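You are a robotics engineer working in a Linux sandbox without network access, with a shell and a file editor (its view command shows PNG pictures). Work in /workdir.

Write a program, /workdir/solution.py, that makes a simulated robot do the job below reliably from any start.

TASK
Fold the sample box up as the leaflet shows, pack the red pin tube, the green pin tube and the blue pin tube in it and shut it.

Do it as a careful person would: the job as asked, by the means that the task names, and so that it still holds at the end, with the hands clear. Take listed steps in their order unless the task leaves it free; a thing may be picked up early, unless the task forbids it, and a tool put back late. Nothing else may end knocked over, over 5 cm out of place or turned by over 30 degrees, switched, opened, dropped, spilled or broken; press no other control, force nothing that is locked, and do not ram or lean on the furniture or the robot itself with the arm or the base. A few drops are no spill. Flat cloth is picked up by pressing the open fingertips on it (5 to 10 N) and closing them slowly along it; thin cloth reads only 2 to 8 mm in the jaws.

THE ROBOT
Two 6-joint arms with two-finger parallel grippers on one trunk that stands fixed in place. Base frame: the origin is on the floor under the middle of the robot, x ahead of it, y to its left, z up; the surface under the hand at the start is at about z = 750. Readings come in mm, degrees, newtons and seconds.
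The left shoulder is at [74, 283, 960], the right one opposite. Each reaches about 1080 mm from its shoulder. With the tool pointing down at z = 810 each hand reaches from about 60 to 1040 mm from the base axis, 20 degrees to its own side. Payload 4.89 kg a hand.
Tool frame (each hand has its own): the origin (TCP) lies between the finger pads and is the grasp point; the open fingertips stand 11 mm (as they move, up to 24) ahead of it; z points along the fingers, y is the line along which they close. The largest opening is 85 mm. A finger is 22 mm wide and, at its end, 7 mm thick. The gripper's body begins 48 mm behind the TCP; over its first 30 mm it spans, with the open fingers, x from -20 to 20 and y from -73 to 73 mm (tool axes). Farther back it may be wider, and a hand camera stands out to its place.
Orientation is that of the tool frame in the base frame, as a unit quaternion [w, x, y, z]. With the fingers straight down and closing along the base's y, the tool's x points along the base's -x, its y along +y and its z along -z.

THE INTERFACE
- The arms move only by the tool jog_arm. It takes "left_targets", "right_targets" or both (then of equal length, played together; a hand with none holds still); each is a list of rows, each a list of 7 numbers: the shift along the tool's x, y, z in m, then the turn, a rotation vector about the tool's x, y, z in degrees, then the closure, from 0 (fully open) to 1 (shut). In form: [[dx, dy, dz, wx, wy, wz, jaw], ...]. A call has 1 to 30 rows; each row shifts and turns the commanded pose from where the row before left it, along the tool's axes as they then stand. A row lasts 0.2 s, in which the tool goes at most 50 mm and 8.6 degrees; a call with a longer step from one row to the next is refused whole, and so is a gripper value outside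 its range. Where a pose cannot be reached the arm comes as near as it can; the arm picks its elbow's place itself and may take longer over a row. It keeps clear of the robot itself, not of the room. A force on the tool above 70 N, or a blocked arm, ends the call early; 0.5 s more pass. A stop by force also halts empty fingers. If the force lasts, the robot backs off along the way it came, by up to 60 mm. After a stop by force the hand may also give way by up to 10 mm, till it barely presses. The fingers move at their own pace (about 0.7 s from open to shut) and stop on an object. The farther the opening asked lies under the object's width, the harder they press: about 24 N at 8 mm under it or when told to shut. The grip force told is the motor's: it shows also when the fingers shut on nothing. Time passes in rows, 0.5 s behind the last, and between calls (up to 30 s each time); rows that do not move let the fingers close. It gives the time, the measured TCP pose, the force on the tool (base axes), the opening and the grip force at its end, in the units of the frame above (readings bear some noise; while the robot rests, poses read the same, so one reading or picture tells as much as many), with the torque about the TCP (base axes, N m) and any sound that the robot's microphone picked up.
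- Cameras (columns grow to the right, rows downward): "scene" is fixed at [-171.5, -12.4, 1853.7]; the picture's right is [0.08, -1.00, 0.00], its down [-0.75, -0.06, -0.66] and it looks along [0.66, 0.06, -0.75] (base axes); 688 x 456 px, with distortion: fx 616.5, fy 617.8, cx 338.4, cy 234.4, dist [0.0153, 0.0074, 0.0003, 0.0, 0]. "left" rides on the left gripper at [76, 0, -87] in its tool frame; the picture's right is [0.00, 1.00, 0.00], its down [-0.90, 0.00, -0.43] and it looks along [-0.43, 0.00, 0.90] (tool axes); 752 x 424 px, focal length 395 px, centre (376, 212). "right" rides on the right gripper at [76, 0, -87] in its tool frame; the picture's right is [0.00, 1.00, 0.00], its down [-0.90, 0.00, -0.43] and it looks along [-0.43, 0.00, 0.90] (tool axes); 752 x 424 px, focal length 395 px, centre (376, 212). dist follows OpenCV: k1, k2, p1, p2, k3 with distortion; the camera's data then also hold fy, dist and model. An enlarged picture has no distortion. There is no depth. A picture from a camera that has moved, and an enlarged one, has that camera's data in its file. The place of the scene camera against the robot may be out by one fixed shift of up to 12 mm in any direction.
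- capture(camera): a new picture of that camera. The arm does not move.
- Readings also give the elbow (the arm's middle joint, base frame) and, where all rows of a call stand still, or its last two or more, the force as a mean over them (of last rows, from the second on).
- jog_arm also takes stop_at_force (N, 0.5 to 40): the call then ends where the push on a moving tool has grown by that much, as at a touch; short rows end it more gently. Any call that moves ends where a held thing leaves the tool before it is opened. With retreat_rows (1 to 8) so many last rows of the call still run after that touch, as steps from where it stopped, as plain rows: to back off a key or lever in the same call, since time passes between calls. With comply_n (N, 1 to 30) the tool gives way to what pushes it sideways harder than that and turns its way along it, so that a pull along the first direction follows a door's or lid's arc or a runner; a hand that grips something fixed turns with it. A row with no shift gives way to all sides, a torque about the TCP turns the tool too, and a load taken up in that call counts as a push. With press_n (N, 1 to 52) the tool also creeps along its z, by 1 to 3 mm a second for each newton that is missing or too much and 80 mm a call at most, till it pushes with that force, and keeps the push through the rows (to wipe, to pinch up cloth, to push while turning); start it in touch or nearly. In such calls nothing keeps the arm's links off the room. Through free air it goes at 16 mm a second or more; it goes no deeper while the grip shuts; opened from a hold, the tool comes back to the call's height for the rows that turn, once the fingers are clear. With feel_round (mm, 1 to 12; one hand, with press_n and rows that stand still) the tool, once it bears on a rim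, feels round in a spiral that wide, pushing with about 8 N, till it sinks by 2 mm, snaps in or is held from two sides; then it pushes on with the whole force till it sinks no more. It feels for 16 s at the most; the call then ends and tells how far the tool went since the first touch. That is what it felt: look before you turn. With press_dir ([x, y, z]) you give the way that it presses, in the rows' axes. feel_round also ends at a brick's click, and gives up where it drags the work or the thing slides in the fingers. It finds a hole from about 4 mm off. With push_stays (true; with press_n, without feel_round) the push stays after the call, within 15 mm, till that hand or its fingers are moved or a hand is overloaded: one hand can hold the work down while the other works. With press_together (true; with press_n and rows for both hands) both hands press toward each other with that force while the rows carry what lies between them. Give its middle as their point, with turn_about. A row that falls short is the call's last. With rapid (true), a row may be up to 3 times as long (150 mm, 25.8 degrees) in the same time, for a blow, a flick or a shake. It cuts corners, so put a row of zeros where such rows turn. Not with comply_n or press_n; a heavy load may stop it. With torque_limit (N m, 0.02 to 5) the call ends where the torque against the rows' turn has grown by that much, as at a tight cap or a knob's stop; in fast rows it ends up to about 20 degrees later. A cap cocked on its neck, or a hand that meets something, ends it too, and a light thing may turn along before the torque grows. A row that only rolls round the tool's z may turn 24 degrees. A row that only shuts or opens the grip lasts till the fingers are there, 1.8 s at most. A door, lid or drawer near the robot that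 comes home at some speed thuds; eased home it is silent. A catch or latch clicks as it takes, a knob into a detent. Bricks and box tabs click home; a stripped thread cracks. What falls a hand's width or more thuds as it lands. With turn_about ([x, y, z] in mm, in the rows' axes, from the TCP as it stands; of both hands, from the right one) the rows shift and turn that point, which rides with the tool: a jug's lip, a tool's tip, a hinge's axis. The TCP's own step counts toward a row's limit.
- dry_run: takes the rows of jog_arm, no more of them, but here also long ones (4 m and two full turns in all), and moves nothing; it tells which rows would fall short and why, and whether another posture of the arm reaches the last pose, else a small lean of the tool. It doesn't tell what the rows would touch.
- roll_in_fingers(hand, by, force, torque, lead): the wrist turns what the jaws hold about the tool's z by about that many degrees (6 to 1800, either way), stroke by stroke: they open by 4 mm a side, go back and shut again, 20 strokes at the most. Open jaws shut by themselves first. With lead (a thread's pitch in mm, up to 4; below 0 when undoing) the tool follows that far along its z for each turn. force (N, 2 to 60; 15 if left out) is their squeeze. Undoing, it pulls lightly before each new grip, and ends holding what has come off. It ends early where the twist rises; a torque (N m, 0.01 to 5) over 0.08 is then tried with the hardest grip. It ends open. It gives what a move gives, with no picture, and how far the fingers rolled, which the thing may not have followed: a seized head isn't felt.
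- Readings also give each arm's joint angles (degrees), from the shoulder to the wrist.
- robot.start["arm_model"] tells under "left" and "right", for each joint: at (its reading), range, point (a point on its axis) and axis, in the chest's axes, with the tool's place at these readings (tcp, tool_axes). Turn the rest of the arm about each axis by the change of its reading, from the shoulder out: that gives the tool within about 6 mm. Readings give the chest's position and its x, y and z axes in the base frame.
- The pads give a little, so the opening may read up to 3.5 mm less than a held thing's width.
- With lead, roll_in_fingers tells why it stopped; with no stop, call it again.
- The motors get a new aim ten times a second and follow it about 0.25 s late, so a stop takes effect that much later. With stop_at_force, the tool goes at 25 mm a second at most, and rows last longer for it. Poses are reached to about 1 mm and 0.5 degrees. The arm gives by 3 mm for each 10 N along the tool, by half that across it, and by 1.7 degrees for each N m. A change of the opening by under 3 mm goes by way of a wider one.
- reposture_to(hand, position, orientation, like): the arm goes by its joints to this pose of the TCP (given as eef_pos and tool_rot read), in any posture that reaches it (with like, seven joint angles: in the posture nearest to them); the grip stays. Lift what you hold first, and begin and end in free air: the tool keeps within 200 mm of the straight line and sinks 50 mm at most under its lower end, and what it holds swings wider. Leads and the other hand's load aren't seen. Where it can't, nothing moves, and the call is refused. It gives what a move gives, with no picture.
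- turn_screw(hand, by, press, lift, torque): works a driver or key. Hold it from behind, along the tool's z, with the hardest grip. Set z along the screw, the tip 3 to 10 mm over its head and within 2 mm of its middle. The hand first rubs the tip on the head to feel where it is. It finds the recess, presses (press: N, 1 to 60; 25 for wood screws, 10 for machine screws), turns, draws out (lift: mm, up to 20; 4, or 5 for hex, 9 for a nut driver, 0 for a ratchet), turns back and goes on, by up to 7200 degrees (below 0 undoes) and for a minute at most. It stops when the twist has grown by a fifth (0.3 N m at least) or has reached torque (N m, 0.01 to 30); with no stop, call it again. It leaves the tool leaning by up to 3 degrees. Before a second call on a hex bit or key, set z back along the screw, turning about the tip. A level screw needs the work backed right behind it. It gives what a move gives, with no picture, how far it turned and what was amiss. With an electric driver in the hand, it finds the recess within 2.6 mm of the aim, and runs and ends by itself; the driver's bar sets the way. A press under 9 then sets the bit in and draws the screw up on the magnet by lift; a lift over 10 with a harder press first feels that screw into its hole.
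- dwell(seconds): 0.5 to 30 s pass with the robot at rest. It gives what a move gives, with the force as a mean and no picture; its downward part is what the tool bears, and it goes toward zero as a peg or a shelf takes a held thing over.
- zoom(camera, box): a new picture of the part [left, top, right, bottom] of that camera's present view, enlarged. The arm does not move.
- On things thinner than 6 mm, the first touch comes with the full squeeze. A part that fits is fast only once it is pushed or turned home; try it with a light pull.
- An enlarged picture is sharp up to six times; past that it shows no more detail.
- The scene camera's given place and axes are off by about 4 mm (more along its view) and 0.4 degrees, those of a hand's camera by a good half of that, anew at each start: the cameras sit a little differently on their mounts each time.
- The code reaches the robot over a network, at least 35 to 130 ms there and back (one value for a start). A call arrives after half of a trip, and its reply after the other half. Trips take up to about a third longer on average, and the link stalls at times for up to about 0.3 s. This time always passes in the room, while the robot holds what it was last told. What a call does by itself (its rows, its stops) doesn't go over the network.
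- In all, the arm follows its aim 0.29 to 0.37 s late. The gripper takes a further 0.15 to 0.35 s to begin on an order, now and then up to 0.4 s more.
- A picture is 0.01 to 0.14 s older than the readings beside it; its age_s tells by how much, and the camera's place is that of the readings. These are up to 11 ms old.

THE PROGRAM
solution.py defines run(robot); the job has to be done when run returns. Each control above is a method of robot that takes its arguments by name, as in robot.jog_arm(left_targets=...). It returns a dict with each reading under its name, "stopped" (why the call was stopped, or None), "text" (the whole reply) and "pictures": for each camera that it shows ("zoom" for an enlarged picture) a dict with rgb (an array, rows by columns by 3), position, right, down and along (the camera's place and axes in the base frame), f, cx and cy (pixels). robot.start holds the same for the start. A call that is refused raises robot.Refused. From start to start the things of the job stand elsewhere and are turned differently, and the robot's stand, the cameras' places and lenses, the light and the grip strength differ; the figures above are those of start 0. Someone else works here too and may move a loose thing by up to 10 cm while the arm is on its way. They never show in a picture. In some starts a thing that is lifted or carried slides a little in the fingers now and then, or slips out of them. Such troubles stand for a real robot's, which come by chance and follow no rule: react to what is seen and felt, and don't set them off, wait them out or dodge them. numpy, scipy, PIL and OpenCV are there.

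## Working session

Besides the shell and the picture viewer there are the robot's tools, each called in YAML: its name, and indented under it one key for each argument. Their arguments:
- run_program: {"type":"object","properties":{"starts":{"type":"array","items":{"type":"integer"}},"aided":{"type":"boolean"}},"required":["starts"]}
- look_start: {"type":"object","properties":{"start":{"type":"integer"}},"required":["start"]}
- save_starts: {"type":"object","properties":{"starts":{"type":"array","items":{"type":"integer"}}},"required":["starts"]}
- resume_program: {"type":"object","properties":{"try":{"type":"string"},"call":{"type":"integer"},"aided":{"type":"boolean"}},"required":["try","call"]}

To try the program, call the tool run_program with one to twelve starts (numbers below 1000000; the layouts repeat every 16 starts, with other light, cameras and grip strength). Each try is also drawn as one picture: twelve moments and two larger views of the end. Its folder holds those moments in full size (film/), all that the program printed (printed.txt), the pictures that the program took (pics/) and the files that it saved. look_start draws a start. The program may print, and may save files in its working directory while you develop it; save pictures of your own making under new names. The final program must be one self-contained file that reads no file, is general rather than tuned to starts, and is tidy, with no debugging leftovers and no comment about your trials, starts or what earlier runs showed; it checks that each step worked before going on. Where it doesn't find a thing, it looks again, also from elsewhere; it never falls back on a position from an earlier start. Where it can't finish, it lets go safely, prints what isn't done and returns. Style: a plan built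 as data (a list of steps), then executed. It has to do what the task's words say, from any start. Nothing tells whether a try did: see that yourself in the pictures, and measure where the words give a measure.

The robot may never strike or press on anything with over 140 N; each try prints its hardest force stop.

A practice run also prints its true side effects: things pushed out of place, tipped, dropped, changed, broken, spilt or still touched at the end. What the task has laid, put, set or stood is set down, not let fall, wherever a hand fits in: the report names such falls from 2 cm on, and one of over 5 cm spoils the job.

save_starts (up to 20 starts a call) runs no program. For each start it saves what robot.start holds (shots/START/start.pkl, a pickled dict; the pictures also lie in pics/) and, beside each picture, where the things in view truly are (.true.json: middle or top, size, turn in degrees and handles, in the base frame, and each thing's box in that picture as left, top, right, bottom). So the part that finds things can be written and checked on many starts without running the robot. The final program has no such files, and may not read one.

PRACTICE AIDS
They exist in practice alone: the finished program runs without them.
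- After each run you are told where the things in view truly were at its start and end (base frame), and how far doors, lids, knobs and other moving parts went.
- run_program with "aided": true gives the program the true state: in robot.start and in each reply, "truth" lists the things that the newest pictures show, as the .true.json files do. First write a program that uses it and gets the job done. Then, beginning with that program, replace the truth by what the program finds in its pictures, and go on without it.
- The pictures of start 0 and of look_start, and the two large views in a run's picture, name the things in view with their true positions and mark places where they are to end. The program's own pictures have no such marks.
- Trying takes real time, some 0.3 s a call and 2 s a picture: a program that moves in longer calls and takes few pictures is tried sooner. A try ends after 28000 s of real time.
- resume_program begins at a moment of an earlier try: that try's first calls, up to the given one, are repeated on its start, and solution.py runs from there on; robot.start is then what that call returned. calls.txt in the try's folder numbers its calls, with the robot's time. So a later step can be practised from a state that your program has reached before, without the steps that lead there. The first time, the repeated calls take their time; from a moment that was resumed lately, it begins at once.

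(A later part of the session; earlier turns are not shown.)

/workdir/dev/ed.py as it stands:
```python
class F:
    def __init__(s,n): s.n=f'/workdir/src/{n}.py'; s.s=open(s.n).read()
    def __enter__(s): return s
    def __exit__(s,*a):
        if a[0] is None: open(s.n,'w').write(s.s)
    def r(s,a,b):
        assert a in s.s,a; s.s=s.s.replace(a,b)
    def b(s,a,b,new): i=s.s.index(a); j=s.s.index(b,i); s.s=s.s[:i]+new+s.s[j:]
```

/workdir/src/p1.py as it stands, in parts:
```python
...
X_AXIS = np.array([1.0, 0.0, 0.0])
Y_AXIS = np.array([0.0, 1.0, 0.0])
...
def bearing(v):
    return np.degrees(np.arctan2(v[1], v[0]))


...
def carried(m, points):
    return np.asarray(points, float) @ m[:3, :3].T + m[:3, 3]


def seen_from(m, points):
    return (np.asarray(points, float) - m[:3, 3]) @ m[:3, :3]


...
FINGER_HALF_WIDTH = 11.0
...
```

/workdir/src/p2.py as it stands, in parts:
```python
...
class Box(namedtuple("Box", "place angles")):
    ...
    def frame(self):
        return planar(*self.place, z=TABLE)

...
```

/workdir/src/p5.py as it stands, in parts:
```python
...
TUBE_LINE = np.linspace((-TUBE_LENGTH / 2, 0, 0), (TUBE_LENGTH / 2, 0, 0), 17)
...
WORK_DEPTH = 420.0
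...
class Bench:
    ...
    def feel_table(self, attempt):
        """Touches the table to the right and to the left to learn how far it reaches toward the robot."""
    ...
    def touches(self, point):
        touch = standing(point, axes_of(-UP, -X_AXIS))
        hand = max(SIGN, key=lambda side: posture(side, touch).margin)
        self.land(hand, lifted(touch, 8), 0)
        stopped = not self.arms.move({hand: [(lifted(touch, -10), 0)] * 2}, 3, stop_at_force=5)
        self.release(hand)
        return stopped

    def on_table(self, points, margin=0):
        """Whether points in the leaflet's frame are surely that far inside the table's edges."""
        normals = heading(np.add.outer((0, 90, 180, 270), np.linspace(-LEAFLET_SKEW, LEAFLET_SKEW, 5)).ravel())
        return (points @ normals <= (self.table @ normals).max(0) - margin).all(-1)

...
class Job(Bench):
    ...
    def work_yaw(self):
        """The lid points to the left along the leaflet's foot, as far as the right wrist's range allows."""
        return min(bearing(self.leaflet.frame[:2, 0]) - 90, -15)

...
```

View /workdir/dev/v.png

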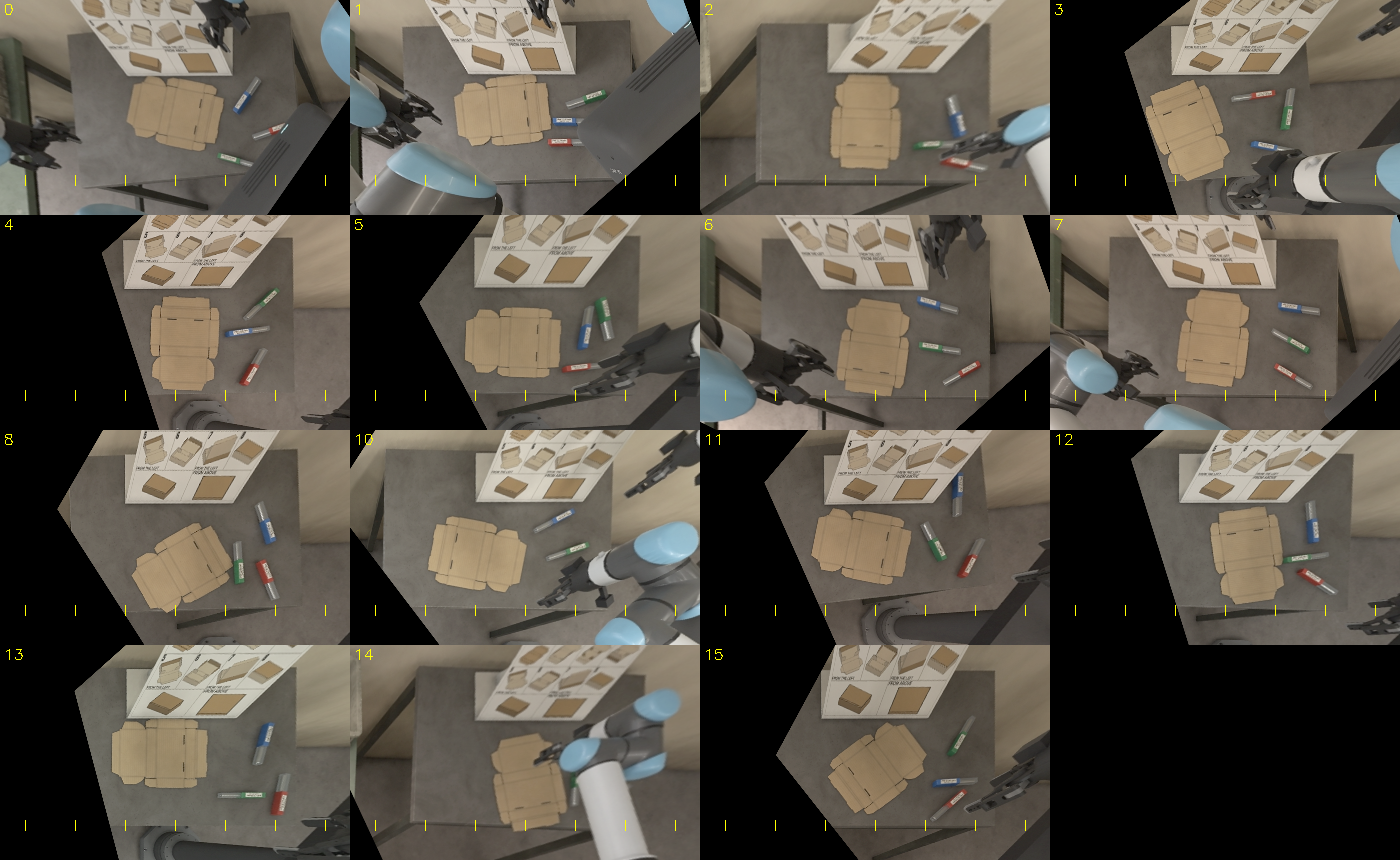

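```bash
cd /workdir/dev; cat > /tmp/e.py <<'EOF'
exec(open('ed.py').read())
with F('p5') as f:
    f.b("    def feel_table","    def touches",'''    def feel_table(self, attempt):
        """Touches the table to learn how far it reaches toward the robot and to the right."""
        things, right = cKDTree(seen_from(self.leaflet.frame, self.things())), self.table[:, 0].min()
        stretches = [((right + 70, WORK_DEPTH, 0), (-40, WORK_DEPTH, 0), -Y_AXIS),
                     ((40, WORK_DEPTH, 0), (180, WORK_DEPTH, 0), -Y_AXIS),
                     ((right - 70, 180, 0), (right - 70, 300, 0), X_AXIS)]
        for first, last, inward in stretches:
            for retreat in (0, 30, 60, 90):
                spots = np.linspace(first, last, 12) + retreat * inward
                spot = spots[things.query(spots)[0].clip(0, 45).argmax()]
                sure = (spot + FINGER_HALF_WIDTH * inward)[:2]
                if self.on_table(sure) or things.query(spot)[0] < 30:
                    break
                if self.touches(carried(self.leaflet.frame, spot)):
                    self.table = np.vstack([self.table, sure])
                    break

''')
    f.r("self.on_table(carried(spot, TUBE_LINE)[:, :2], 12)","self.on_table(carried(spot, TUBE_LINE[1:-1])[:, :2], 12)")
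    f.b("# Points of the box that","FINGER_ROOM",'''# Points of the box that one of the named hands has to reach, and the greatest yaw that suits the wrists.
Needs = namedtuple("Needs", "points yaw")
TRAY_REACH = Needs(((["right"], 40, 30), (["left"], 150, -80), (["left"], 150, 90)), -15)
LID_REACH = Needs(((["right"], 60, 150), (["left"], 0, 320), (["left", "right"], 190, 155)), 10)
''')
    f.r("for hands, x, y in needs)","for hands, x, y in needs.points)")
    f.r('''    def work_yaw(self):
        """The lid points to the left along the leaflet's foot, as far as the right wrist's range allows."""
        return min(bearing(self.leaflet.frame[:2, 0]) - 90, -15)''','''    def work_yaw(self, needs):
        """The lid points to the left along the leaflet's foot, as far as the wrists allow."""
        return min(bearing(self.leaflet.frame[:2, 0]) - 90, needs.yaw)''')
    f.r("self.work_yaw()","self.work_yaw(needs)")
EOF
python3 /tmp/e.py; ./fk | sed -E 's/ R50 R45 L42 [LR][0-9]+ L35 L50 R50 R50 R32 ridge-88.21/ std/; s/L42 L36 L42//'; ./mk
```

```text
0 T-380 T40 T-520 L50 None-inf L50 pr drag l [682 132 -50] std pr pr pr drag l [591  31 -50] L46 R46   | t898 n305 cpu18
1 T-261 T40 T-401 L50 None-inf L50 pr pr drag l [690 123 -47] std pr pr pr drag l [589  55 -47] L46 R45   | t908 n315 cpu18
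2 T-294 T154 T-459 L50 R50 L50 pr drag l [696 103 -15] L36 R40 L42 R18 L30 L50 R43 R50 R30 ridge-88/21 pr pr pr drag l [698 -32   0] L46 L39   | t905 n311 cpu16
3 T-185 T-325 R50 L50 R50 pr pr drag l [635 193 -49] std pr pr pl drag l [544 114 -49] L46 R46   | t906 n311 cpu13
4 T-312 T103 T-452 R50 None-inf pr R50 pr drag l [686 134 -46] std pr pr pr drag l [613 -49 -46] L46 R46   | t926 n315 cpu14
5 T-233 T40 T-373 L50 R45 L50 R45 R45 L42 L17 L35 L50 R50 R50 R32 ridge-88/21 pr pr pl drag l [575  60 -44] L46 R46   | t848 n286 cpu13
6 T-344 T154 T-484 L50 R50 L50 pr drag l [681 127 -45] std pr pr pr drag l [607 -32 -45] L46 R46   | t911 n307 cpu14
7 T-289 T116 T-454 L50 R50 L50 pr pr drag l [687 120 -45] std pr pr pr drag l [588  49 -45] L46 R45   | t933 n318 cpu15
8 T-302 T167 T-442 L44 None-inf L44 pr pr drag l [686 138 -47] std pr pr pr drag l [606 -19 -47] L46 R46   | t923 n316 cpu16
10 T-287 T40 T-427 None-inf L46 L46 pr pr drag l [691 124 -44] L50 R45 L42 R15 L35 L50 R50 R50 R32 ridge-88/21 pr pr pr drag l [594  51 -44] L46 L43   | t940 n319 cpu16
11 T-317 T40 T-457 L50 L37 L50 drag l [631 186 -51] std pr pr pr drag l [538 111 -51] L46 R46   | t863 n290 cpu14
12 T-323 T39 T-463 R50 None-inf R50 pr pr pr drag l [635  11 -43] std pr pr pr drag l [ 631 -110  -43] L46 R46   | t939 n326 cpu16
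13 T-321 T39 T-461 L50 None-inf L50 pr drag l [669 144 -45] std pr pr pr drag l [584  59 -45] L46 R44   | t892 n304 cpu16
14 T-319 T154 T-459 L50 R50 L50 pr drag l [668 126 -15] L41 R44 L42 R18 L33 L50 R46 R50 R31 ridge-88/21 pr pr pr drag l [675 -24   2] L46 L39   | t916 n316 cpu16
15 T-314 T103 T-454 None-inf R50 R50 pr drag l [687 110 315] L50 R45 L42 R15 L35 L50 R50 R50 R32 ridge-88/21 pr pr pr drag l [595 -11 315] L46 R46   | t898 n303 cpu14
```

run_program:
  starts: [2,4,7,8,9,10,11,12,13,15]
  aided: true

```text
start 2: the program ran to its end; ended at 1225 s after 456 calls; force stops 0; side effects: none; picture: runs/051_start2/film.png
truly, at the start (base frame, mm): sample box middle [774.0, 191.0, 751.0], turned -92.0 degrees; red pin tube middle [644.0, -185.0, 760.0], turned -102.0 degrees; sample box inside top [776.0, 191.0, 753.0], turned -92.0 degrees; green pin tube middle [721.0, -77.0, 760.0], turned -87.0 degrees; blue pin tube middle [833.0, -149.0, 760.0], turned 14.0 degrees; sample box inner wall middle [654.0, 195.0, 751.0], turned to 0.0 degrees (shut 90.0, open 0.0); sample box wall top middle [676.0, 194.0, 751.0], turned to -0.0 degrees (shut 90.0, open 0.0); sample box front wall middle [698.0, 194.0, 751.0], turned to -0.0 degrees (shut 90.0, open 0.0); sample box left front ear middle [701.0, 309.0, 751.0], turned to 0.0 degrees (shut 90.0, open 0.0); sample box right front ear middle [693.0, 78.0, 751.0], turned to 0.0 degrees (shut 90.0, open 0.0); sample box left side middle [778.0, 307.0, 751.0], turned to 0.0 degrees (shut 90.0, open 0.0); sample box right side middle [770.0, 76.0, 751.0], turned to 0.0 degrees (shut 90.0, open 0.0); sample box back wall middle [850.0, 189.0, 751.0], turned to -0.0 degrees (shut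 90.0, open 0.0); sample box left back ear middle [853.0, 304.0, 751.0], turned to 0.0 degrees (shut 90.0, open 0.0)
truly, at the end (base frame, mm): sample box middle [699.0, -34.0, 751.0], turned -1.0 degrees; red pin tube middle [700.0, -67.0, 763.0], turned -3.0 degrees
truly, parts that move: sample box inner wall turns from 90 (shut) to 0 (open) degrees: 0 at the start, 0 to 124.2 on the way, 94.8 at the end; sample box wall top turns from 90 (shut) to 0 (open) degrees: -0 at the start, -0 to 87.5 on the way, 84.1 at the end; sample box front wall turns from 90 (shut) to 0 (open) degrees: -0 at the start, -0 to 90.8 on the way, 89.2 at the end; sample box left front ear turns from 90 (shut) to 0 (open) degrees: 0 at the start, -20.6 to 151.7 on the way, 89.4 at the end; sample box right front ear turns from 90 (shut) to 0 (open) degrees: 0 at the start, -20.1 to 150.8 on the way, 89.4 at the end; sample box left side turns from 90 (shut) to 0 (open) degrees: 0 at the start, 0 to 143.1 on the way, 88.5 at the end; sample box right side turns from 90 (shut) to 0 (open) degrees: 0 at the start, 0 to 142.9 on the way, 88.6 at the end; sample box back wall turns from 90 (shut) to 0 (open) degrees: -0 at the start, -0.2 to 90.8 on the way, 85.9 at the end

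start 4: the program ran to its end; ended at 1299 s after 468 calls; force stops 0; side effects: none; picture: runs/051_start4/film.png
truly, at the start (base frame, mm): sample box middle [830.0, 74.0, 751.0], turned 42.0 degrees; red pin tube middle [544.0, -13.0, 760.0], turned -76.0 degrees; sample box inside top [829.0, 75.0, 753.0], turned 42.0 degrees; green pin tube middle [695.0, -208.0, 760.0], turned 88.0 degrees; blue pin tube middle [659.0, -96.0, 760.0], turned -127.0 degrees; sample box lid flap middle [688.0, 232.0, 751.0], turned to 0.0 degrees (shut 90.0, open 0.0); sample box left lid wing middle [652.0, 113.0, 751.0], turned to 0.0 degrees (shut 90.0, open 0.0); sample box lid middle [732.0, 182.0, 751.0], turned to -0.0 degrees (shut 90.0, open 0.0); sample box left back ear middle [694.0, 52.0, 751.0], turned to 0.0 degrees (shut 90.0, open 0.0); sample box right lid wing middle [809.0, 255.0, 751.0], turned to 0.0 degrees (shut 90.0, open 0.0); sample box back wall middle [779.0, 130.0, 751.0], turned to -0.0 degrees (shut 90.0, open 0.0); sample box left side middle [744.0, -4.0, 751.0], turned to 0.0 degrees (shut 90.0, open 0.0); sample box left front ear middle [795.0, -61.0, 751.0], turned to 0.0 degrees (shut 90.0, open 0.0); sample box right back ear middle [866.0, 206.0, 751.0], turned to 0.0 degrees (shut 90.0, open 0.0)
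truly, at the end (base frame, mm): sample box middle [619.0, -51.0, 751.0], turned -45.0 degrees
truly, parts that move: sample box lid flap turns from 90 (shut) to 0 (open) degrees: 0 at the start, 0 to 100.6 on the way, 89.6 at the end; sample box left lid wing turns from 90 (shut) to 0 (open) degrees: 0 at the start, 0 to 170.4 on the way, 94.3 at the end; sample box lid turns from 90 (shut) to 0 (open) degrees: -0 at the start, -0.2 to 86.9 on the way, 86.7 at the end; sample box left back ear turns from 90 (shut) to 0 (open) degrees: 0 at the start, -21.9 to 165.2 on the way, 89.1 at the end; sample box right lid wing turns from 90 (shut) to 0 (open) degrees: 0 at the start, 0 to 170.4 on the way, 94.6 at the end; sample box back wall turns from 90 (shut) to 0 (open) degrees: -0 at the start, -0.2 to 90.3 on the way, 85.9 at the end; sample box left side turns from 90 (shut) to 0 (open) degrees: 0 at the start, 0 to 143.6 on the way, 89.5 at the end; sample box left front ear turns from 90 (shut) to 0 (open) degrees: 0 at the start, -22 to 152.2 on the way, 89.5 at the end

start 7: the program ran to its end; ended at 1028 s after 387 calls; force stops 0; side effects: none; picture: runs/051_start7/film.png
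truly, at the start (base frame, mm): sample box middle [779.0, 189.0, 751.0], turned -141.0 degrees; red pin tube middle [476.0, 39.0, 760.0], turned -165.0 degrees; sample box inside top [780.0, 188.0, 753.0], turned -141.0 degrees; green pin tube middle [583.0, -50.0, 760.0], turned 16.0 degrees; blue pin tube middle [650.0, -162.0, 760.0], turned -142.0 degrees; sample box inner wall middle [704.0, 283.0, 751.0], turned to 0.0 degrees (shut 90.0, open 0.0); sample box wall top middle [718.0, 266.0, 751.0], turned to -0.0 degrees (shut 90.0, open 0.0); sample box front wall middle [732.0, 249.0, 751.0], turned to -0.0 degrees (shut 90.0, open 0.0); sample box left front ear middle [821.0, 321.0, 751.0], turned to 0.0 degrees (shut 90.0, open 0.0); sample box right front ear middle [641.0, 177.0, 751.0], turned to 0.0 degrees (shut 90.0, open 0.0); sample box left side middle [870.0, 262.0, 751.0], turned to 0.0 degrees (shut 90.0, open 0.0); sample box right side middle [689.0, 117.0, 751.0], turned to 0.0 degrees (shut 90.0, open 0.0); sample box back wall middle [827.0, 130.0, 751.0], turned to -0.0 degrees (shut 90.0, open 0.0); sample box left back ear middle [916.0, 203.0, 751.0], turned to 0.0 degrees (shut 90.0, open 0.0); sample box right back ear middle [736.0, 59.0, 751.0], turned to 0.0 degrees (shut 90.0, open 0.0); sample box right lid wing middle [790.0, 7.0, 751.0], turned to 0.0 degrees (shut 90.0, open 0.0)
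truly, at the end (base frame, mm): sample box middle [594.0, 50.0, 751.0], turned -44.0 degrees; red pin tube middle [566.0, 26.0, 763.0], turned 136.0 degrees; green pin tube middle [591.0, 50.0, 763.0], turned -41.0 degrees; blue pin tube middle [618.0, 75.0, 763.0], turned -44.0 degrees; sample box lid middle [696.0, 154.0, 752.0], turned to 0.0 degrees (shut 90.0, open 0.0); sample box left lid wing middle [633.0, 219.0, 765.0], turned to 94.9 degrees (shut 90.0, open 0.0); sample box lid flap middle [742.0, 202.0, 752.0], turned to 0.2 degrees (shut 90.0, open 0.0); sample box back wall middle [647.0, 104.0, 751.0], turned to 0.0 degrees (shut 90.0, open 0.0); sample box left back ear middle [577.0, 140.0, 771.0], turned to 92.5 degrees (shut 90.0, open 0.0); sample box right lid wing middle [773.0, 82.0, 752.0], turned to 0.2 degrees (shut 90.0, open 0.0); sample box left side middle [525.0, 117.0, 771.0], turned to 88.7 degrees (shut 90.0, open 0.0); sample box right side middle [663.0, -18.0, 771.0], turned to 88.8 degrees (shut 90.0, open 0.0); sample box inner wall middle [559.0, 14.0, 771.0], turned to 93.8 degrees (shut 90.0, open 0.0); sample box wall top middle [557.0, 11.0, 790.0], turned to 85.1 degrees (shut 90.0, open 0.0); sample box front wall middle [554.0, 9.0, 771.0], turned to 89.2 degrees (shut 90.0, open 0.0); leaflet middle [993.0, -73.0, 883.0], turned -135.0 degrees
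truly, parts that move: sample box inner wall turns from 90 (shut) to 0 (open) degrees: 0 at the start, 0 to 124.9 on the way, 93.8 at the end; sample box wall top turns from 90 (shut) to 0 (open) degrees: -0 at the start, -0 to 87.9 on the way, 85.1 at the end; sample box front wall turns from 90 (shut) to 0 (open) degrees: -0 at the start, -0 to 90.8 on the way, 89.2 at the end; sample box left front ear turns from 90 (shut) to 0 (open) degrees: 0 at the start, -12 to 153.1 on the way, 89.5 at the end; sample box right front ear turns from 90 (shut) to 0 (open) degrees: 0 at the start, -25.2 to 151 on the way, 89.5 at the end; sample box left side turns from 90 (shut) to 0 (open) degrees: 0 at the start, 0 to 139.9 on the way, 88.7 at the end; sample box right side turns from 90 (shut) to 0 (open) degrees: 0 at the start, 0 to 144.8 on the way, 88.8 at the end; sample box back wall turns from 90 (shut) to 0 (open) degrees: -0 at the start, -0.3 to 0.5 on the way, 0 at the end

start 8: the program ran to its end; ended at 1258 s after 453 calls; force stops 0; side effects: none; picture: runs/051_start8/film.png
truly, at the start (base frame, mm): sample box middle [818.0, 150.0, 751.0], turned -17.0 degrees; red pin tube middle [557.0, 3.0, 760.0], turned 155.0 degrees; sample box inside top [818.0, 151.0, 753.0], turned -17.0 degrees; green pin tube middle [687.0, 31.0, 760.0], turned -43.0 degrees; blue pin tube middle [717.0, -152.0, 760.0], turned -29.0 degrees; sample box left side middle [707.0, 184.0, 751.0], turned to 0.0 degrees (shut 90.0, open 0.0); sample box left back ear middle [730.0, 256.0, 751.0], turned to 0.0 degrees (shut 90.0, open 0.0); sample box left front ear middle [685.0, 111.0, 751.0], turned to 0.0 degrees (shut 90.0, open 0.0); sample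 box left lid wing middle [761.0, 323.0, 751.0], turned to 0.0 degrees (shut 90.0, open 0.0)
truly, at the end (base frame, mm): sample box middle [604.0, -26.0, 751.0], turned -47.0 degrees; sample box inside top [606.0, -25.0, 753.0], turned -47.0 degrees
truly, parts that move: sample box left side turns from 90 (shut) to 0 (open) degrees: 0 at the start, 0 to 144.1 on the way, 89.5 at the end; sample box left back ear turns from 90 (shut) to 0 (open) degrees: 0 at the start, -23.2 to 165.2 on the way, 89.6 at the end; sample box left front ear turns from 90 (shut) to 0 (open) degrees: 0 at the start, -23.2 to 151.7 on the way, 89.5 at the end; sample box left lid wing turns from 90 (shut) to 0 (open) degrees: 0 at the start, 0 to 170.4 on the way, 94.2 at the end; sample box back wall turns from 90 (shut) to 0 (open) degrees: -0 at the start, -0.2 to 90.7 on the way, 86.9 at the end; sample box lid turns from 90 (shut) to 0 (open) degrees: -0 at the start, -0.1 to 95.2 on the way, 95.2 at the end; sample box front wall turns from 90 (shut) to 0 (open) degrees: -0 at the start, -0 to 90.8 on the way, 89.2 at the end; sample box lid flap turns from 90 (shut) to 0 (open) degrees: 0 at the start, 0 to 101.7 on the way, 84.1 at the end

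start 9: the program ran to its end; ended at 909 s after 330 calls; force stops 0; side effects: none; picture: runs/051_start9/film.png
truly, at the start (base frame, mm): sample box middle [759.0, 125.0, 751.0], turned -41.0 degrees; red pin tube middle [641.0, -198.0, 760.0], turned 42.0 degrees; sample box inside top [760.0, 126.0, 753.0], turned -41.0 degrees; green pin tube middle [420.0, 26.0, 760.0], turned -129.0 degrees; blue pin tube middle [544.0, -150.0, 760.0], turned -153.0 degrees; sample box left front ear middle [622.0, 141.0, 751.0], turned to 0.0 degrees (shut 90.0, open 0.0); sample box left side middle [671.0, 200.0, 751.0], turned to 0.0 degrees (shut 90.0, open 0.0); sample box left back ear middle [720.0, 257.0, 751.0], turned to 0.0 degrees (shut 90.0, open 0.0); sample box wall top middle [696.0, 50.0, 751.0], turned to -0.0 degrees (shut 90.0, open 0.0); sample box inner wall middle [681.0, 33.0, 751.0], turned to 0.0 degrees (shut 90.0, open 0.0); sample box front wall middle [710.0, 67.0, 751.0], turned to -0.0 degrees (shut 90.0, open 0.0); sample box left lid wing middle [776.0, 306.0, 751.0], turned to 0.0 degrees (shut 90.0, open 0.0); sample box back wall middle [809.0, 182.0, 751.0], turned to -0.0 degrees (shut 90.0, open 0.0); sample box lid middle [854.0, 236.0, 751.0], turned to -0.0 degrees (shut 90.0, open 0.0); sample box right front ear middle [797.0, -9.0, 751.0], turned to 0.0 degrees (shut 90.0, open 0.0); sample box right side middle [847.0, 50.0, 751.0], turned to 0.0 degrees (shut 90.0, open 0.0)
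truly, at the end (base frame, mm): sample box middle [712.0, 144.0, 751.0], turned -48.0 degrees; red pin tube middle [685.0, 117.0, 763.0], turned 132.0 degrees; sample box inside top [713.0, 145.0, 753.0], turned -48.0 degrees; green pin tube middle [712.0, 147.0, 763.0], turned -48.0 degrees; blue pin tube middle [543.0, -152.0, 760.0], turned -153.0 degrees; sample box wall top middle [672.0, 107.0, 790.0], turned to 80.9 degrees (shut 90.0, open 0.0); sample box front wall middle [670.0, 105.0, 771.0], turned to 89.3 degrees (shut 90.0, open 0.0); sample box inner wall middle [675.0, 110.0, 772.0], turned to 97.9 degrees (shut 90.0, open 0.0); sample box right side middle [777.0, 72.0, 771.0], turned to 88.4 degrees (shut 90.0, open 0.0); sample box right back ear middle [801.0, 123.0, 771.0], turned to 94.1 degrees (shut 90.0, open 0.0); sample box left side middle [646.0, 215.0, 771.0], turned to 88.5 degrees (shut 90.0, open 0.0); sample box left back ear middle [700.0, 235.0, 771.0], turned to 91.0 degrees (shut 90.0, open 0.0); sample box back wall middle [767.0, 195.0, 752.0], turned to 0.0 degrees (shut 90.0, open 0.0); leaflet middle [963.0, -98.0, 883.0], turned -139.0 degrees; sample box right lid wing middle [893.0, 166.0, 752.0], turned to 0.0 degrees (shut 90.0, open 0.0); sample box lid middle [819.0, 242.0, 752.0], turned to 0.0 degrees (shut 90.0, open 0.0)
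truly, parts that move: sample box left front ear turns from 90 (shut) to 0 (open) degrees: 0 at the start, -17 to 150.2 on the way, 89.5 at the end; sample box left side turns from 90 (shut) to 0 (open) degrees: 0 at the start, 0 to 141.8 on the way, 88.5 at the end; sample box left back ear turns from 90 (shut) to 0 (open) degrees: 0 at the start, -17 to 164.6 on the way, 91 at the end; sample box wall top turns from 90 (shut) to 0 (open) degrees: -0 at the start, -0 to 96.7 on the way, 80.9 at the end; sample box inner wall turns from 90 (shut) to 0 (open) degrees: 0 at the start, 0 to 108.1 on the way, 97.9 at the end; sample box front wall turns from 90 (shut) to 0 (open) degrees: -0 at the start, -0 to 90 on the way, 89.3 at the end; sample box left lid wing turns from 90 (shut) to 0 (open) degrees: 0 at the start, 0 to 0 on the way, -0 at the end; sample box back wall turns from 90 (shut) to 0 (open) degrees: -0 at the start, -0 to 0.7 on the way, 0 at the end

start 10: the program ran to its end; ended at 1271 s after 461 calls; force stops 0; side effects: none; picture: runs/051_start10/film.png
truly, at the start (base frame, mm): sample box middle [832.0, 193.0, 751.0], turned 125.0 degrees; sample box inside top [831.0, 192.0, 753.0], turned 125.0 degrees; green pin tube middle [563.0, -91.0, 760.0], turned 65.0 degrees; blue pin tube middle [686.0, -136.0, 760.0], turned 73.0 degrees; sample box right lid wing middle [650.0, 193.0, 751.0], turned to 0.0 degrees (shut 90.0, open 0.0); sample box right back ear middle [704.0, 243.0, 751.0], turned to 0.0 degrees (shut 90.0, open 0.0); leaflet middle [877.0, -191.0, 883.0], turned -134.0 degrees; sample box right side middle [765.0, 287.0, 751.0], turned to 0.0 degrees (shut 90.0, open 0.0); sample box lid middle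 [713.0, 108.0, 751.0], turned to -0.0 degrees (shut 90.0, open 0.0); sample box lid flap middle [659.0, 70.0, 751.0], turned to 0.0 degrees (shut 90.0, open 0.0); sample box left lid wing middle [772.0, 21.0, 751.0], turned to 0.0 degrees (shut 90.0, open 0.0); sample box back wall middle [771.0, 149.0, 751.0], turned to -0.0 degrees (shut 90.0, open 0.0); sample box right front ear middle [828.0, 331.0, 751.0], turned to 0.0 degrees (shut 90.0, open 0.0); sample box left back ear middle [838.0, 55.0, 751.0], turned to 0.0 degrees (shut 90.0, open 0.0); sample box front wall middle [894.0, 237.0, 751.0], turned to -0.0 degrees (shut 90.0, open 0.0); sample box wall top middle [912.0, 250.0, 751.0], turned to -0.0 degrees (shut 90.0, open 0.0)
truly, at the end (base frame, mm): sample box middle [593.0, 47.0, 751.0], turned -44.0 degrees; sample box inside top [594.0, 48.0, 753.0], turned -44.0 degrees; sample box left lid wing middle [531.0, 113.0, 783.0], turned to 94.1 degrees (shut 90.0, open 0.0); sample box left side middle [523.0, 115.0, 771.0], turned to 88.5 degrees (shut 90.0, open 0.0)
truly, parts that move: sample box right lid wing turns from 90 (shut) to 0 (open) degrees: 0 at the start, 0 to 170.1 on the way, 94.7 at the end; sample box right back ear turns from 90 (shut) to 0 (open) degrees: 0 at the start, -18.8 to 165.9 on the way, 89.1 at the end; sample box right side turns from 90 (shut) to 0 (open) degrees: 0 at the start, 0 to 142.5 on the way, 88.5 at the end; sample box lid turns from 90 (shut) to 0 (open) degrees: -0 at the start, -0.1 to 86.9 on the way, 86.7 at the end; sample box lid flap turns from 90 (shut) to 0 (open) degrees: 0 at the start, 0 to 106.7 on the way, 89.6 at the end; sample box left lid wing turns from 90 (shut) to 0 (open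) degrees: 0 at the start, 0 to 170 on the way, 94.1 at the end; sample box back wall turns from 90 (shut) to 0 (open) degrees: -0 at the start, -0.2 to 90.7 on the way, 85.9 at the end; sample box right front ear turns from 90 (shut) to 0 (open) degrees: 0 at the start, -18.8 to 154.7 on the way, 89.4 at the end

start 11: the program ran to its end; ended at 1239 s after 451 calls; force stops 0; side effects: none; picture: runs/051_start11/film.png
truly, at the start (base frame, mm): sample box middle [709.0, 164.0, 751.0], turned -62.0 degrees; red pin tube middle [387.0, -36.0, 760.0], turned -78.0 degrees; sample box inside top [710.0, 165.0, 753.0], turned -62.0 degrees; green pin tube middle [541.0, 5.0, 760.0], turned -25.0 degrees; blue pin tube middle [582.0, -193.0, 760.0], turned 128.0 degrees; leaflet middle [857.0, -58.0, 883.0], turned -141.0 degrees; sample box left front ear middle [587.0, 230.0, 751.0], turned to 0.0 degrees (shut 90.0, open 0.0); sample box right front ear middle [695.0, 26.0, 751.0], turned to 0.0 degrees (shut 90.0, open 0.0); sample box left side middle [655.0, 266.0, 751.0], turned to 0.0 degrees (shut 90.0, open 0.0); sample box inner wall middle [602.0, 108.0, 751.0], turned to 0.0 degrees (shut 90.0, open 0.0); sample box wall top middle [622.0, 118.0, 751.0], turned to -0.0 degrees (shut 90.0, open 0.0); sample box front wall middle [642.0, 129.0, 751.0], turned to -0.0 degrees (shut 90.0, open 0.0); sample box right side middle [763.0, 62.0, 751.0], turned to 0.0 degrees (shut 90.0, open 0.0); sample box left back ear middle [721.0, 301.0, 751.0], turned to 0.0 degrees (shut 90.0, open 0.0); sample box back wall middle [776.0, 199.0, 751.0], turned to -0.0 degrees (shut 90.0, open 0.0); sample box right back ear middle [829.0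, 97.0, 751.0], turned to 0.0 degrees (shut 90.0, open 0.0)
truly, at the end (base frame, mm): sample box middle [542.0, 109.0, 751.0], turned -51.0 degrees; sample box left lid wing middle [488.0, 182.0, 783.0], turned to 94.0 degrees (shut 90.0, open 0.0); sample box left side middle [481.0, 184.0, 771.0], turned to 88.7 degrees (shut 90.0, open 0.0); sample box lid middle [549.0, 114.0, 796.0], turned to 86.7 degrees (shut 90.0, open 0.0); sample box back wall middle [587.0, 145.0, 771.0], turned to 85.9 degrees (shut 90.0, open 0.0); sample box lid flap middle [508.0, 80.0, 788.0], turned to 89.6 degrees (shut 90.0, open 0.0); sample box wall top middle [501.0, 75.0, 790.0], turned to 86.2 degrees (shut 90.0, open 0.0)
truly, parts that move: sample box left front ear turns from 90 (shut) to 0 (open) degrees: 0 at the start, -14.4 to 150.3 on the way, 89.4 at the end; sample box right front ear turns from 90 (shut) to 0 (open) degrees: 0 at the start, -21.9 to 152.3 on the way, 89.4 at the end; sample box left side turns from 90 (shut) to 0 (open) degrees: 0 at the start, 0 to 141.1 on the way, 88.7 at the end; sample box inner wall turns from 90 (shut) to 0 (open) degrees: 0 at the start, 0 to 127.6 on the way, 92.7 at the end; sample box wall top turns from 90 (shut) to 0 (open) degrees: -0 at the start, -0 to 89.1 on the way, 86.2 at the end; sample box front wall turns from 90 (shut) to 0 (open) degrees: -0 at the start, -0.1 to 90.8 on the way, 89.1 at the end; sample box right side turns from 90 (shut) to 0 (open) degrees: 0 at the start, 0 to 143.6 on the way, 88.7 at the end; sample box left back ear turns from 90 (shut) to 0 (open) degrees: 0 at the start, -14.4 to 167.5 on the way, 89.1 at the end

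start 12: the program ran to its end; ended at 1018 s after 387 calls; force stops 0; side effects: none; picture: runs/051_start12/film.png
truly, at the start (base frame, mm): sample box middle [848.0, 16.0, 751.0], turned 55.0 degrees; red pin tube middle [555.0, -78.0, 760.0], turned -167.0 degrees; sample box inside top [847.0, 17.0, 753.0], turned 55.0 degrees; green pin tube middle [656.0, -109.0, 760.0], turned -126.0 degrees; blue pin tube middle [741.0, -221.0, 760.0], turned -38.0 degrees; sample box lid flap middle [674.0, 138.0, 751.0], turned to 0.0 degrees (shut 90.0, open 0.0); sample box left lid wing middle [666.0, 15.0, 751.0], turned to 0.0 degrees (shut 90.0, open 0.0); sample box lid middle [729.0, 100.0, 751.0], turned to -0.0 degrees (shut 90.0, open 0.0); sample box left back ear middle [721.0, -36.0, 751.0], turned to 0.0 degrees (shut 90.0, open 0.0); sample box right lid wing middle [787.0, 188.0, 751.0], turned to 0.0 degrees (shut 90.0, open 0.0); sample box back wall middle [786.0, 59.0, 751.0], turned to -0.0 degrees (shut 90.0, open 0.0); sample box right back ear middle [853.0, 153.0, 751.0], turned to 0.0 degrees (shut 90.0, open 0.0); sample box left side middle [782.0, -79.0, 751.0], turned to 0.0 degrees (shut 90.0, open 0.0); sample box left front ear middle [845.0, -123.0, 751.0], turned to 0.0 degrees (shut 90.0, open 0.0); sample box right side middle [915.0, 110.0, 751.0], turned to 0.0 degrees (shut 90.0, open 0.0)
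truly, at the end (base frame, mm): sample box middle [619.0, 4.0, 751.0], turned -54.0 degrees; red pin tube middle [620.0, 3.0, 763.0], turned 124.0 degrees; sample box inside top [621.0, 5.0, 753.0], turned -54.0 degrees; green pin tube middle [746.0, -322.0, 760.0], turned 137.0 degrees; blue pin tube middle [792.0, -294.0, 760.0], turned -43.0 degrees
truly, parts that move: sample box lid flap turns from 90 (shut) to 0 (open) degrees: 0 at the start, 0 to 0 on the way, -0 at the end; sample box left lid wing turns from 90 (shut) to 0 (open) degrees: 0 at the start, 0 to 0 on the way, 0 at the end; sample box lid turns from 90 (shut) to 0 (open) degrees: -0 at the start, -0.1 to -0 on the way, -0 at the end; sample box left back ear turns from 90 (shut) to 0 (open) degrees: 0 at the start, -12 to 167.6 on the way, 92.7 at the end; sample box right lid wing turns from 90 (shut) to 0 (open) degrees: 0 at the start, 0 to 0.1 on the way, 0.1 at the end; sample box back wall turns from 90 (shut) to 0 (open) degrees: -0 at the start, -0 to 0.6 on the way, 0 at the end; sample box right back ear turns from 90 (shut) to 0 (open) degrees: 0 at the start, -27.3 to 168.3 on the way, 92.8 at the end; sample box left side turns from 90 (shut) to 0 (open) degrees: 0 at the start, 0 to 139.9 on the way, 83.6 at the end

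start 13: the program ran to its end; ended at 186 s after 78 calls; force stops 0; side effects: none; picture: runs/051_start13/film.png
truly, at the start (base frame, mm): sample box middle [786.0, 118.0, 751.0], turned -46.0 degrees; red pin tube middle [379.0, -60.0, 760.0], turned -57.0 degrees; sample box inside top [787.0, 119.0, 753.0], turned -46.0 degrees; green pin tube middle [484.0, 50.0, 760.0], turned 45.0 degrees; blue pin tube middle [565.0, -147.0, 760.0], turned 120.0 degrees; sample box left front ear middle [651.0, 147.0, 751.0], turned to 0.0 degrees (shut 90.0, open 0.0); sample box left side middle [705.0, 201.0, 751.0], turned to 0.0 degrees (shut 90.0, open 0.0); sample box left back ear middle [759.0, 253.0, 751.0], turned to 0.0 degrees (shut 90.0, open 0.0); sample box left lid wing middle [819.0, 298.0, 751.0], turned to 0.0 degrees (shut 90.0, open 0.0); sample box front wall middle [732.0, 65.0, 751.0], turned to -0.0 degrees (shut 90.0, open 0.0); sample box wall top middle [716.0, 50.0, 751.0], turned to -0.0 degrees (shut 90.0, open 0.0); sample box inner wall middle [700.0, 34.0, 751.0], turned to 0.0 degrees (shut 90.0, open 0.0); leaflet middle [922.0, -73.0, 883.0], turned -135.0 degrees; sample box back wall middle [840.0, 171.0, 751.0], turned to -0.0 degrees (shut 90.0, open 0.0); sample box right front ear middle [812.0, -18.0, 751.0], turned to 0.0 degrees (shut 90.0, open 0.0)
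truly, at the end (base frame, mm): sample box middle [786.0, 118.0, 751.0], turned -46.0 degrees; red pin tube middle [379.0, -60.0, 760.0], turned -57.0 degrees; sample box inside top [787.0, 119.0, 753.0], turned -46.0 degrees; green pin tube middle [484.0, 50.0, 760.0], turned 45.0 degrees; blue pin tube middle [565.0, -147.0, 760.0], turned 120.0 degrees
truly, parts that move: sample box left front ear turns from 90 (shut) to 0 (open) degrees: 0 at the start, 0 to 0 on the way, 0 at the end; sample box left side turns from 90 (shut) to 0 (open) degrees: 0 at the start, 0 to 0 on the way, 0 at the end; sample box left back ear turns from 90 (shut) to 0 (open) degrees: 0 at the start, 0 to 0 on the way, 0 at the end; sample box left lid wing turns from 90 (shut) to 0 (open) degrees: 0 at the start, 0 to 0 on the way, 0 at the end; sample box front wall turns from 90 (shut) to 0 (open) degrees: -0 at the start, -0 to -0 on the way, -0 at the end; sample box wall top turns from 90 (shut) to 0 (open) degrees: -0 at the start, -0 to -0 on the way, -0 at the end; sample box inner wall turns from 90 (shut) to 0 (open) degrees: 0 at the start, 0 to 0 on the way, 0 at the end; sample box back wall turns from 90 (shut) to 0 (open) degrees: -0 at the start, -0 to -0 on the way, -0 at the end

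start 15: the program ran to its end; ended at 1264 s after 455 calls; force stops 0; side effects: none; picture: runs/051_start15/film.png
truly, at the start (base frame, mm): sample box middle [775.0, 149.0, 751.0], turned 172.0 degrees; red pin tube middle [469.0, 25.0, 760.0], turned 87.0 degrees; sample box inside top [775.0, 147.0, 753.0], turned 172.0 degrees; green pin tube middle [625.0, -206.0, 760.0], turned -75.0 degrees; blue pin tube middle [514.0, -59.0, 760.0], turned -131.0 degrees; sample box right front ear middle [671.0, 241.0, 751.0], turned to 0.0 degrees (shut 90.0, open 0.0); sample box right side middle [661.0, 165.0, 751.0], turned to 0.0 degrees (shut 90.0, open 0.0); sample box right back ear middle [651.0, 90.0, 751.0], turned to 0.0 degrees (shut 90.0, open 0.0); sample box right lid wing middle [650.0, 16.0, 751.0], turned to 0.0 degrees (shut 90.0, open 0.0); sample box lid flap middle [746.0, -61.0, 751.0], turned to 0.0 degrees (shut 90.0, open 0.0); sample box front wall middle [786.0, 224.0, 751.0], turned to -0.0 degrees (shut 90.0, open 0.0); sample box wall top middle [789.0, 246.0, 751.0], turned to -0.0 degrees (shut 90.0, open 0.0); sample box inner wall middle [792.0, 268.0, 751.0], turned to 0.0 degrees (shut 90.0, open 0.0); sample box back wall middle [765.0, 74.0, 751.0], turned to -0.0 degrees (shut 90.0, open 0.0); sample box lid middle [755.0, 4.0, 751.0], turned to -0.0 degrees (shut 90.0, open 0.0); leaflet middle [984.0, -89.0, 883.0], turned -135.0 degrees
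truly, at the end (base frame, mm): sample box middle [597.0, -16.0, 751.0], turned -45.0 degrees
truly, parts that move: sample box right front ear turns from 90 (shut) to 0 (open) degrees: 0 at the start, -19.8 to 150.8 on the way, 89.4 at the end; sample box right side turns from 90 (shut) to 0 (open) degrees: 0 at the start, 0 to 142.8 on the way, 88.5 at the end; sample box right back ear turns from 90 (shut) to 0 (open) degrees: 0 at the start, -19.8 to 165.3 on the way, 89.1 at the end; sample box right lid wing turns from 90 (shut) to 0 (open) degrees: 0 at the start, 0 to 170.1 on the way, 94.9 at the end; sample box lid flap turns from 90 (shut) to 0 (open) degrees: 0 at the start, 0 to 116.1 on the way, 89.9 at the end; sample box front wall turns from 90 (shut) to 0 (open) degrees: -0 at the start, -0.1 to 90.8 on the way, 89.2 at the end; sample box wall top turns from 90 (shut) to 0 (open) degrees: -0 at the start, -0 to 86.9 on the way, 84.2 at the end; sample box inner wall turns from 90 (shut) to 0 (open) degrees: 0 at the start, 0 to 124.3 on the way, 94.6 at the end
```

```bash
cd /workdir/dev; ./sm '051*'
```

```text
051_start10 t1263 FAIL at shut the lid with its wings an [58 lay blank within reach x2] [427 shut lid with its wing x3 the fold is out of reach; the fold is out of reach]
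051_start11 t1231 FAIL at shut the lid with its wings an [416 shut lid with its wing x3 the fold is out of reach; the fold is out of reach]
051_start12 t1011 FAIL at pack the green pin tube [62 lay blank within reach x2] [263 roll front wall over e x1 the wall is not rolled up between the fingers] [302 pack green pin tube x5 the box is not where it was; the box is not where it was; the box is not where it was; the box is not where it was; the box is not where it was]
051_start13 t177 FAIL at find the blank, the leaflet an [1 find blank, leaflet an x6]
051_start15 t1256 FAIL at shut the lid with its wings an [65 lay blank within reach x2] [419 shut lid with its wing x3 the fold is out of reach; the fold is out of reach]
051_start2 t1215 ok [67 lay blank within reach x2]
051_start4 t1290 FAIL at shut the lid with its wings an [74 lay blank within reach x2] [434 shut lid with its wing x3 the fold is out of reach; the fold is out of reach]
051_start7 t999 CRASH <run_path>.Trouble: no free way for the right hand [62 lay blank within reach x2] [377 right wing x0 the left hand fell short; no free way for the left hand; no free way for the right hand; no free way for the left hand; no free way for the right hand; no free way for the left hand; no free way for the right hand; no free way for the left hand]
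051_start8 t1250 FAIL at shut the lid with its wings an [59 lay blank within reach x2] [417 shut lid with its wing x3 the fold is out of reach; the fold is out of reach]
051_start9 t883 CRASH <run_path>.Trouble: no free way for the right hand [230 roll front wall over e x2 the wall is not rolled up between the fingers] [319 pack blue pin tube x0 no free way for the right hand; no free way for the right hand; no free way for the right hand; no free way for the right hand; no free way for the right hand; no free way for the right hand; no free way for the right hand; no free way for the right hand; no free way for the right hand; no free way for the right hand]
```

```bash
cd /workdir/dev; for k in 2 4 8 10; do ./f 051_start$k | grep "packed" | sed -E "s/[(),']//g"; done; ./f 051_start8 "shut the" | head -5;  ./f 051_start4 "shut the" | head -5; ./f 051_start7 "fold up the left wing" "Traceback"| head -14; ./f 051_start9 "pack the blue" | head -5; ./l 051_start12 "stand the front" "pack the green"; ./l 051_start9 "stand the front" "pack the red"
```

```text
 packed [r [1. -20] [1.7 -20.3]]
 packed [r [0.5 -33.5] [1.4 -33.9] g [-0.3 3 ] [-0.6 1.9]]
 packed [r [0.3 -33.7] [1.4 -33.9] g [1.2 -3.3] [-0.1 -3.2] b [1.7 35.8] [2.2 36 ]]
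 packed [r [1.3 -18.2] [1  -19.1]]
 packed [r [1.7 -36.8] [1.4 -37.5] g [0.6 3.9] [0.6 3.5]]
 packed [r [0.9 -35.6] [1.4 -37.5] g [1.1 -5.9] [0.1 -7.1] b [-2.9 35.7] [-2.7 34.6]]
 packed [r [-2.6 -18.4] [-2.5 -19.3]]
 packed [r [-1.1 -34.2] [-2.5 -34.1] g [-2.5 1.9] [-2.2 0.6]]
 packed [r [-1.1 -34.2] [-2.5 -34.1] g [-3.5 -7.9] [-2.4 -8.6] b [-2.6 33.5] [-2.4 33.2]]
 packed [r [2.6 -22.3] [2.7 -23.4]]
 packed [r [2.2 -36.3] [3.6 -37.6] g [-3.5 4.4] [-2.7 2.9]]
 packed [r [2.6 -36.6] [3.6 -37.6] g [-1.1 1.5] [-2.8 1.5] b [-0.1 33.9] [0.5 33.2]]

## 417 shut the lid with its wings and flap inside
 cast 42 left [0 -53 44] lean -120 40
 ! 434 stopped in row 6 (left hand): the held thing left the tool; the commanded pose is now the measured one [[0.3, 0.1, 0.5], [-1, -0.3, 0
 look 444 t1238 [606.1 -27.6 -46.6] FW92 WT75 IW100 BW90 L72 F94 RW81 LW95 cpu4.6 err [2.1 -1.6 0.4] WT84(-9) IW95(+5) L95(-23) F84(+10) RW9

## 434 shut the lid with its wings and flap inside
 cast 42 left [0 -53 44] lean -120 40
 look 461 t1284 [620.7 -49.2 -45.5] FW92 WT78 IW98 BW87 L76 F86 RW80 LW96 cpu4.3 err [1.7 1.8 -0.5] L87(-11)(-7) RW95(-15)
shut the lid with its wings and flap inside: the fold is out of reach

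## 354 fold up the left wing
 cast 46 left [30 155 4] lean -60 15
 look 377 t999 [594.2 51.4 -44.2] FW92 WT80 IW96 LW96 cpu1.2 err [0.2 1.4 -0.2] WT85(-6)(-6)(-5)(-6)
## 377 fold up the right wing
 cast 43 left [-30 155 5] lean -120 27
 > 385 left hand out of reach, approached as far as the arm can: row 7 (row 7: the arm would meet the other arm; short by 6 mm and 2 degrees
fold up the right wing: the left hand fell short
 > 386 right hand out of reach, approached as far as the arm can: row 3 (row 3: the arm would meet the other arm; short by 10 mm and 0 degre
fold up the right wing: no free way for the left hand
 > 387 right hand out of reach, approached as far as the arm can: row 1 (row 1: the arm would meet the other arm; short by 10 mm and 0 degre
 cast 43 left [-30 155 5] lean -120 27
fold up the right wing: no free way for the right hand
fold up the right wing: no free way for the left hand

## 319 pack the blue pin tube
 tube 322 blue [543.4 -150.4 750 ] 27 in box [101.3 -321.9] ('err', ([0.7, 0.1, 10 ]), (-0.3))
pack the blue pin tube: no free way for the right hand
pack the blue pin tube: no free way for the right hand

## 242 stand the front wall up
 cast 50 right [0 15 4] lean 20 15
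 look 263 t727 [648.9 26.9 -44.6] FW38 WT10 IW18 RS88 RFE84 RBE95 LS84 LFE84 LBE94 cpu2.5 err [-0.1 -0.1 0.4] WT18(-8) IW12(+6)
## 263 roll the front wall over the ears and lock its tabs
 cast 35 right [-25 46 6] lean 120 40
 ! 270 stopped in row 30 (right hand): the held thing left the tool; the commanded pose is now the measured one [[-2.0, 0.6, 4.9], [0.9, 0.4, 0.7]]
 ! 271 stopped in row 6 (right hand): the held thing left the tool; the commanded pose is now the measured one [[-2.9, 0.5, 4.3], [0.5, 0.8, 0.5]]
roll the front wall over the ears and lock its tabs: the wall is not rolled up between the fingers
 look 283 t790 [650.5 26.6 -44.4] FW92 WT78 IW98 RS88 RFE84 RBE95 LS84 LFE84 LBE94 cpu3.8 err [-0.5 0.6 -0.4] WT70(+8) IW108(-10) RFE90(-6) LFE90(-6)
## 283 pack the red pin tube
 tube 285 red [677.9 -316.3 750 ] -43 in box [259.6 -225.8] ('err', ([1.3, 0.2, 10 ]), (0.0))
 tube 298 red [636 11.6 753 ] -47 in box [0.2 -20.9] ('err', ([1.1, 0.3, 10 ]), (0.4))
 packed [('r', ([0.8, -18.5]), ([0.7, -0.7]))]
 look 302 t829 [636.5 11.9 -44.3] FW92 WT78 IW98 RS88 RFE84 RBE95 LS84 LFE84 LBE94 err [-0.5 -0.1 -0.3] FW51(+40) WT53(+25) IW63(+35)
## 302 

## 207 stand the front wall up
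 cast 50 right [0 15 4] lean 40 15
 look 230 t645 [693.9 129.1 -49.1] FW27 WT34 IW14 RS84 RFE84 RBE96 LS86 LFE84 LBE91 cpu2.8 err [-0.1 -0.9 -0.1] 
## 230 roll the front wall over the ears and lock its tabs
 cast 35 right [-25 46 6] lean 120 40
 ! 239 stopped in row 30 (right hand): the held thing left the tool; the commanded pose is now the measured one [[-3.5, -1.8, 5.9], [1.6, 1.5, 0.4]]
 ! 240 stopped in row 7 (right hand): the held thing left the tool; the commanded pose is now the measured one [[-2.8, -0.1, 5.2], [-0.3, -0.2, 1.3]]
roll the front wall over the ears and lock its tabs: the wall is not rolled up between the fingers
 look 251 t711 [712.2 145.4 -47.9] FW52 WT34 IW60 RS84 RFE84 RBE96 LS86 LFE84 LBE91 cpu2.9 err [0.2 -0.6 0.1] WT52(-18) IW43(+18)
 cast 35 right [-25 46 6] lean 120 40
 ! 261 stopped in row 6 (right hand): the held thing left the tool; the commanded pose is now the measured one [[-2.8, -0.4, 8.0], [1.0, 0.0, 0.9]]
 ridge 264 opening 9.2 [-76 -53 49] 22
 > 267 heard: click, click
 look 277 t790 [714.5 144.9 -47.9] FW93 WT73 IW102 RS84 RFE84 RBE96 LS86 LFE84 LBE91 cpu4.2 err [-0.5 -1.1 0.1] WT81(-8) RS88(-4) RFE90(-6) LFE90(-6)
## 277 
```

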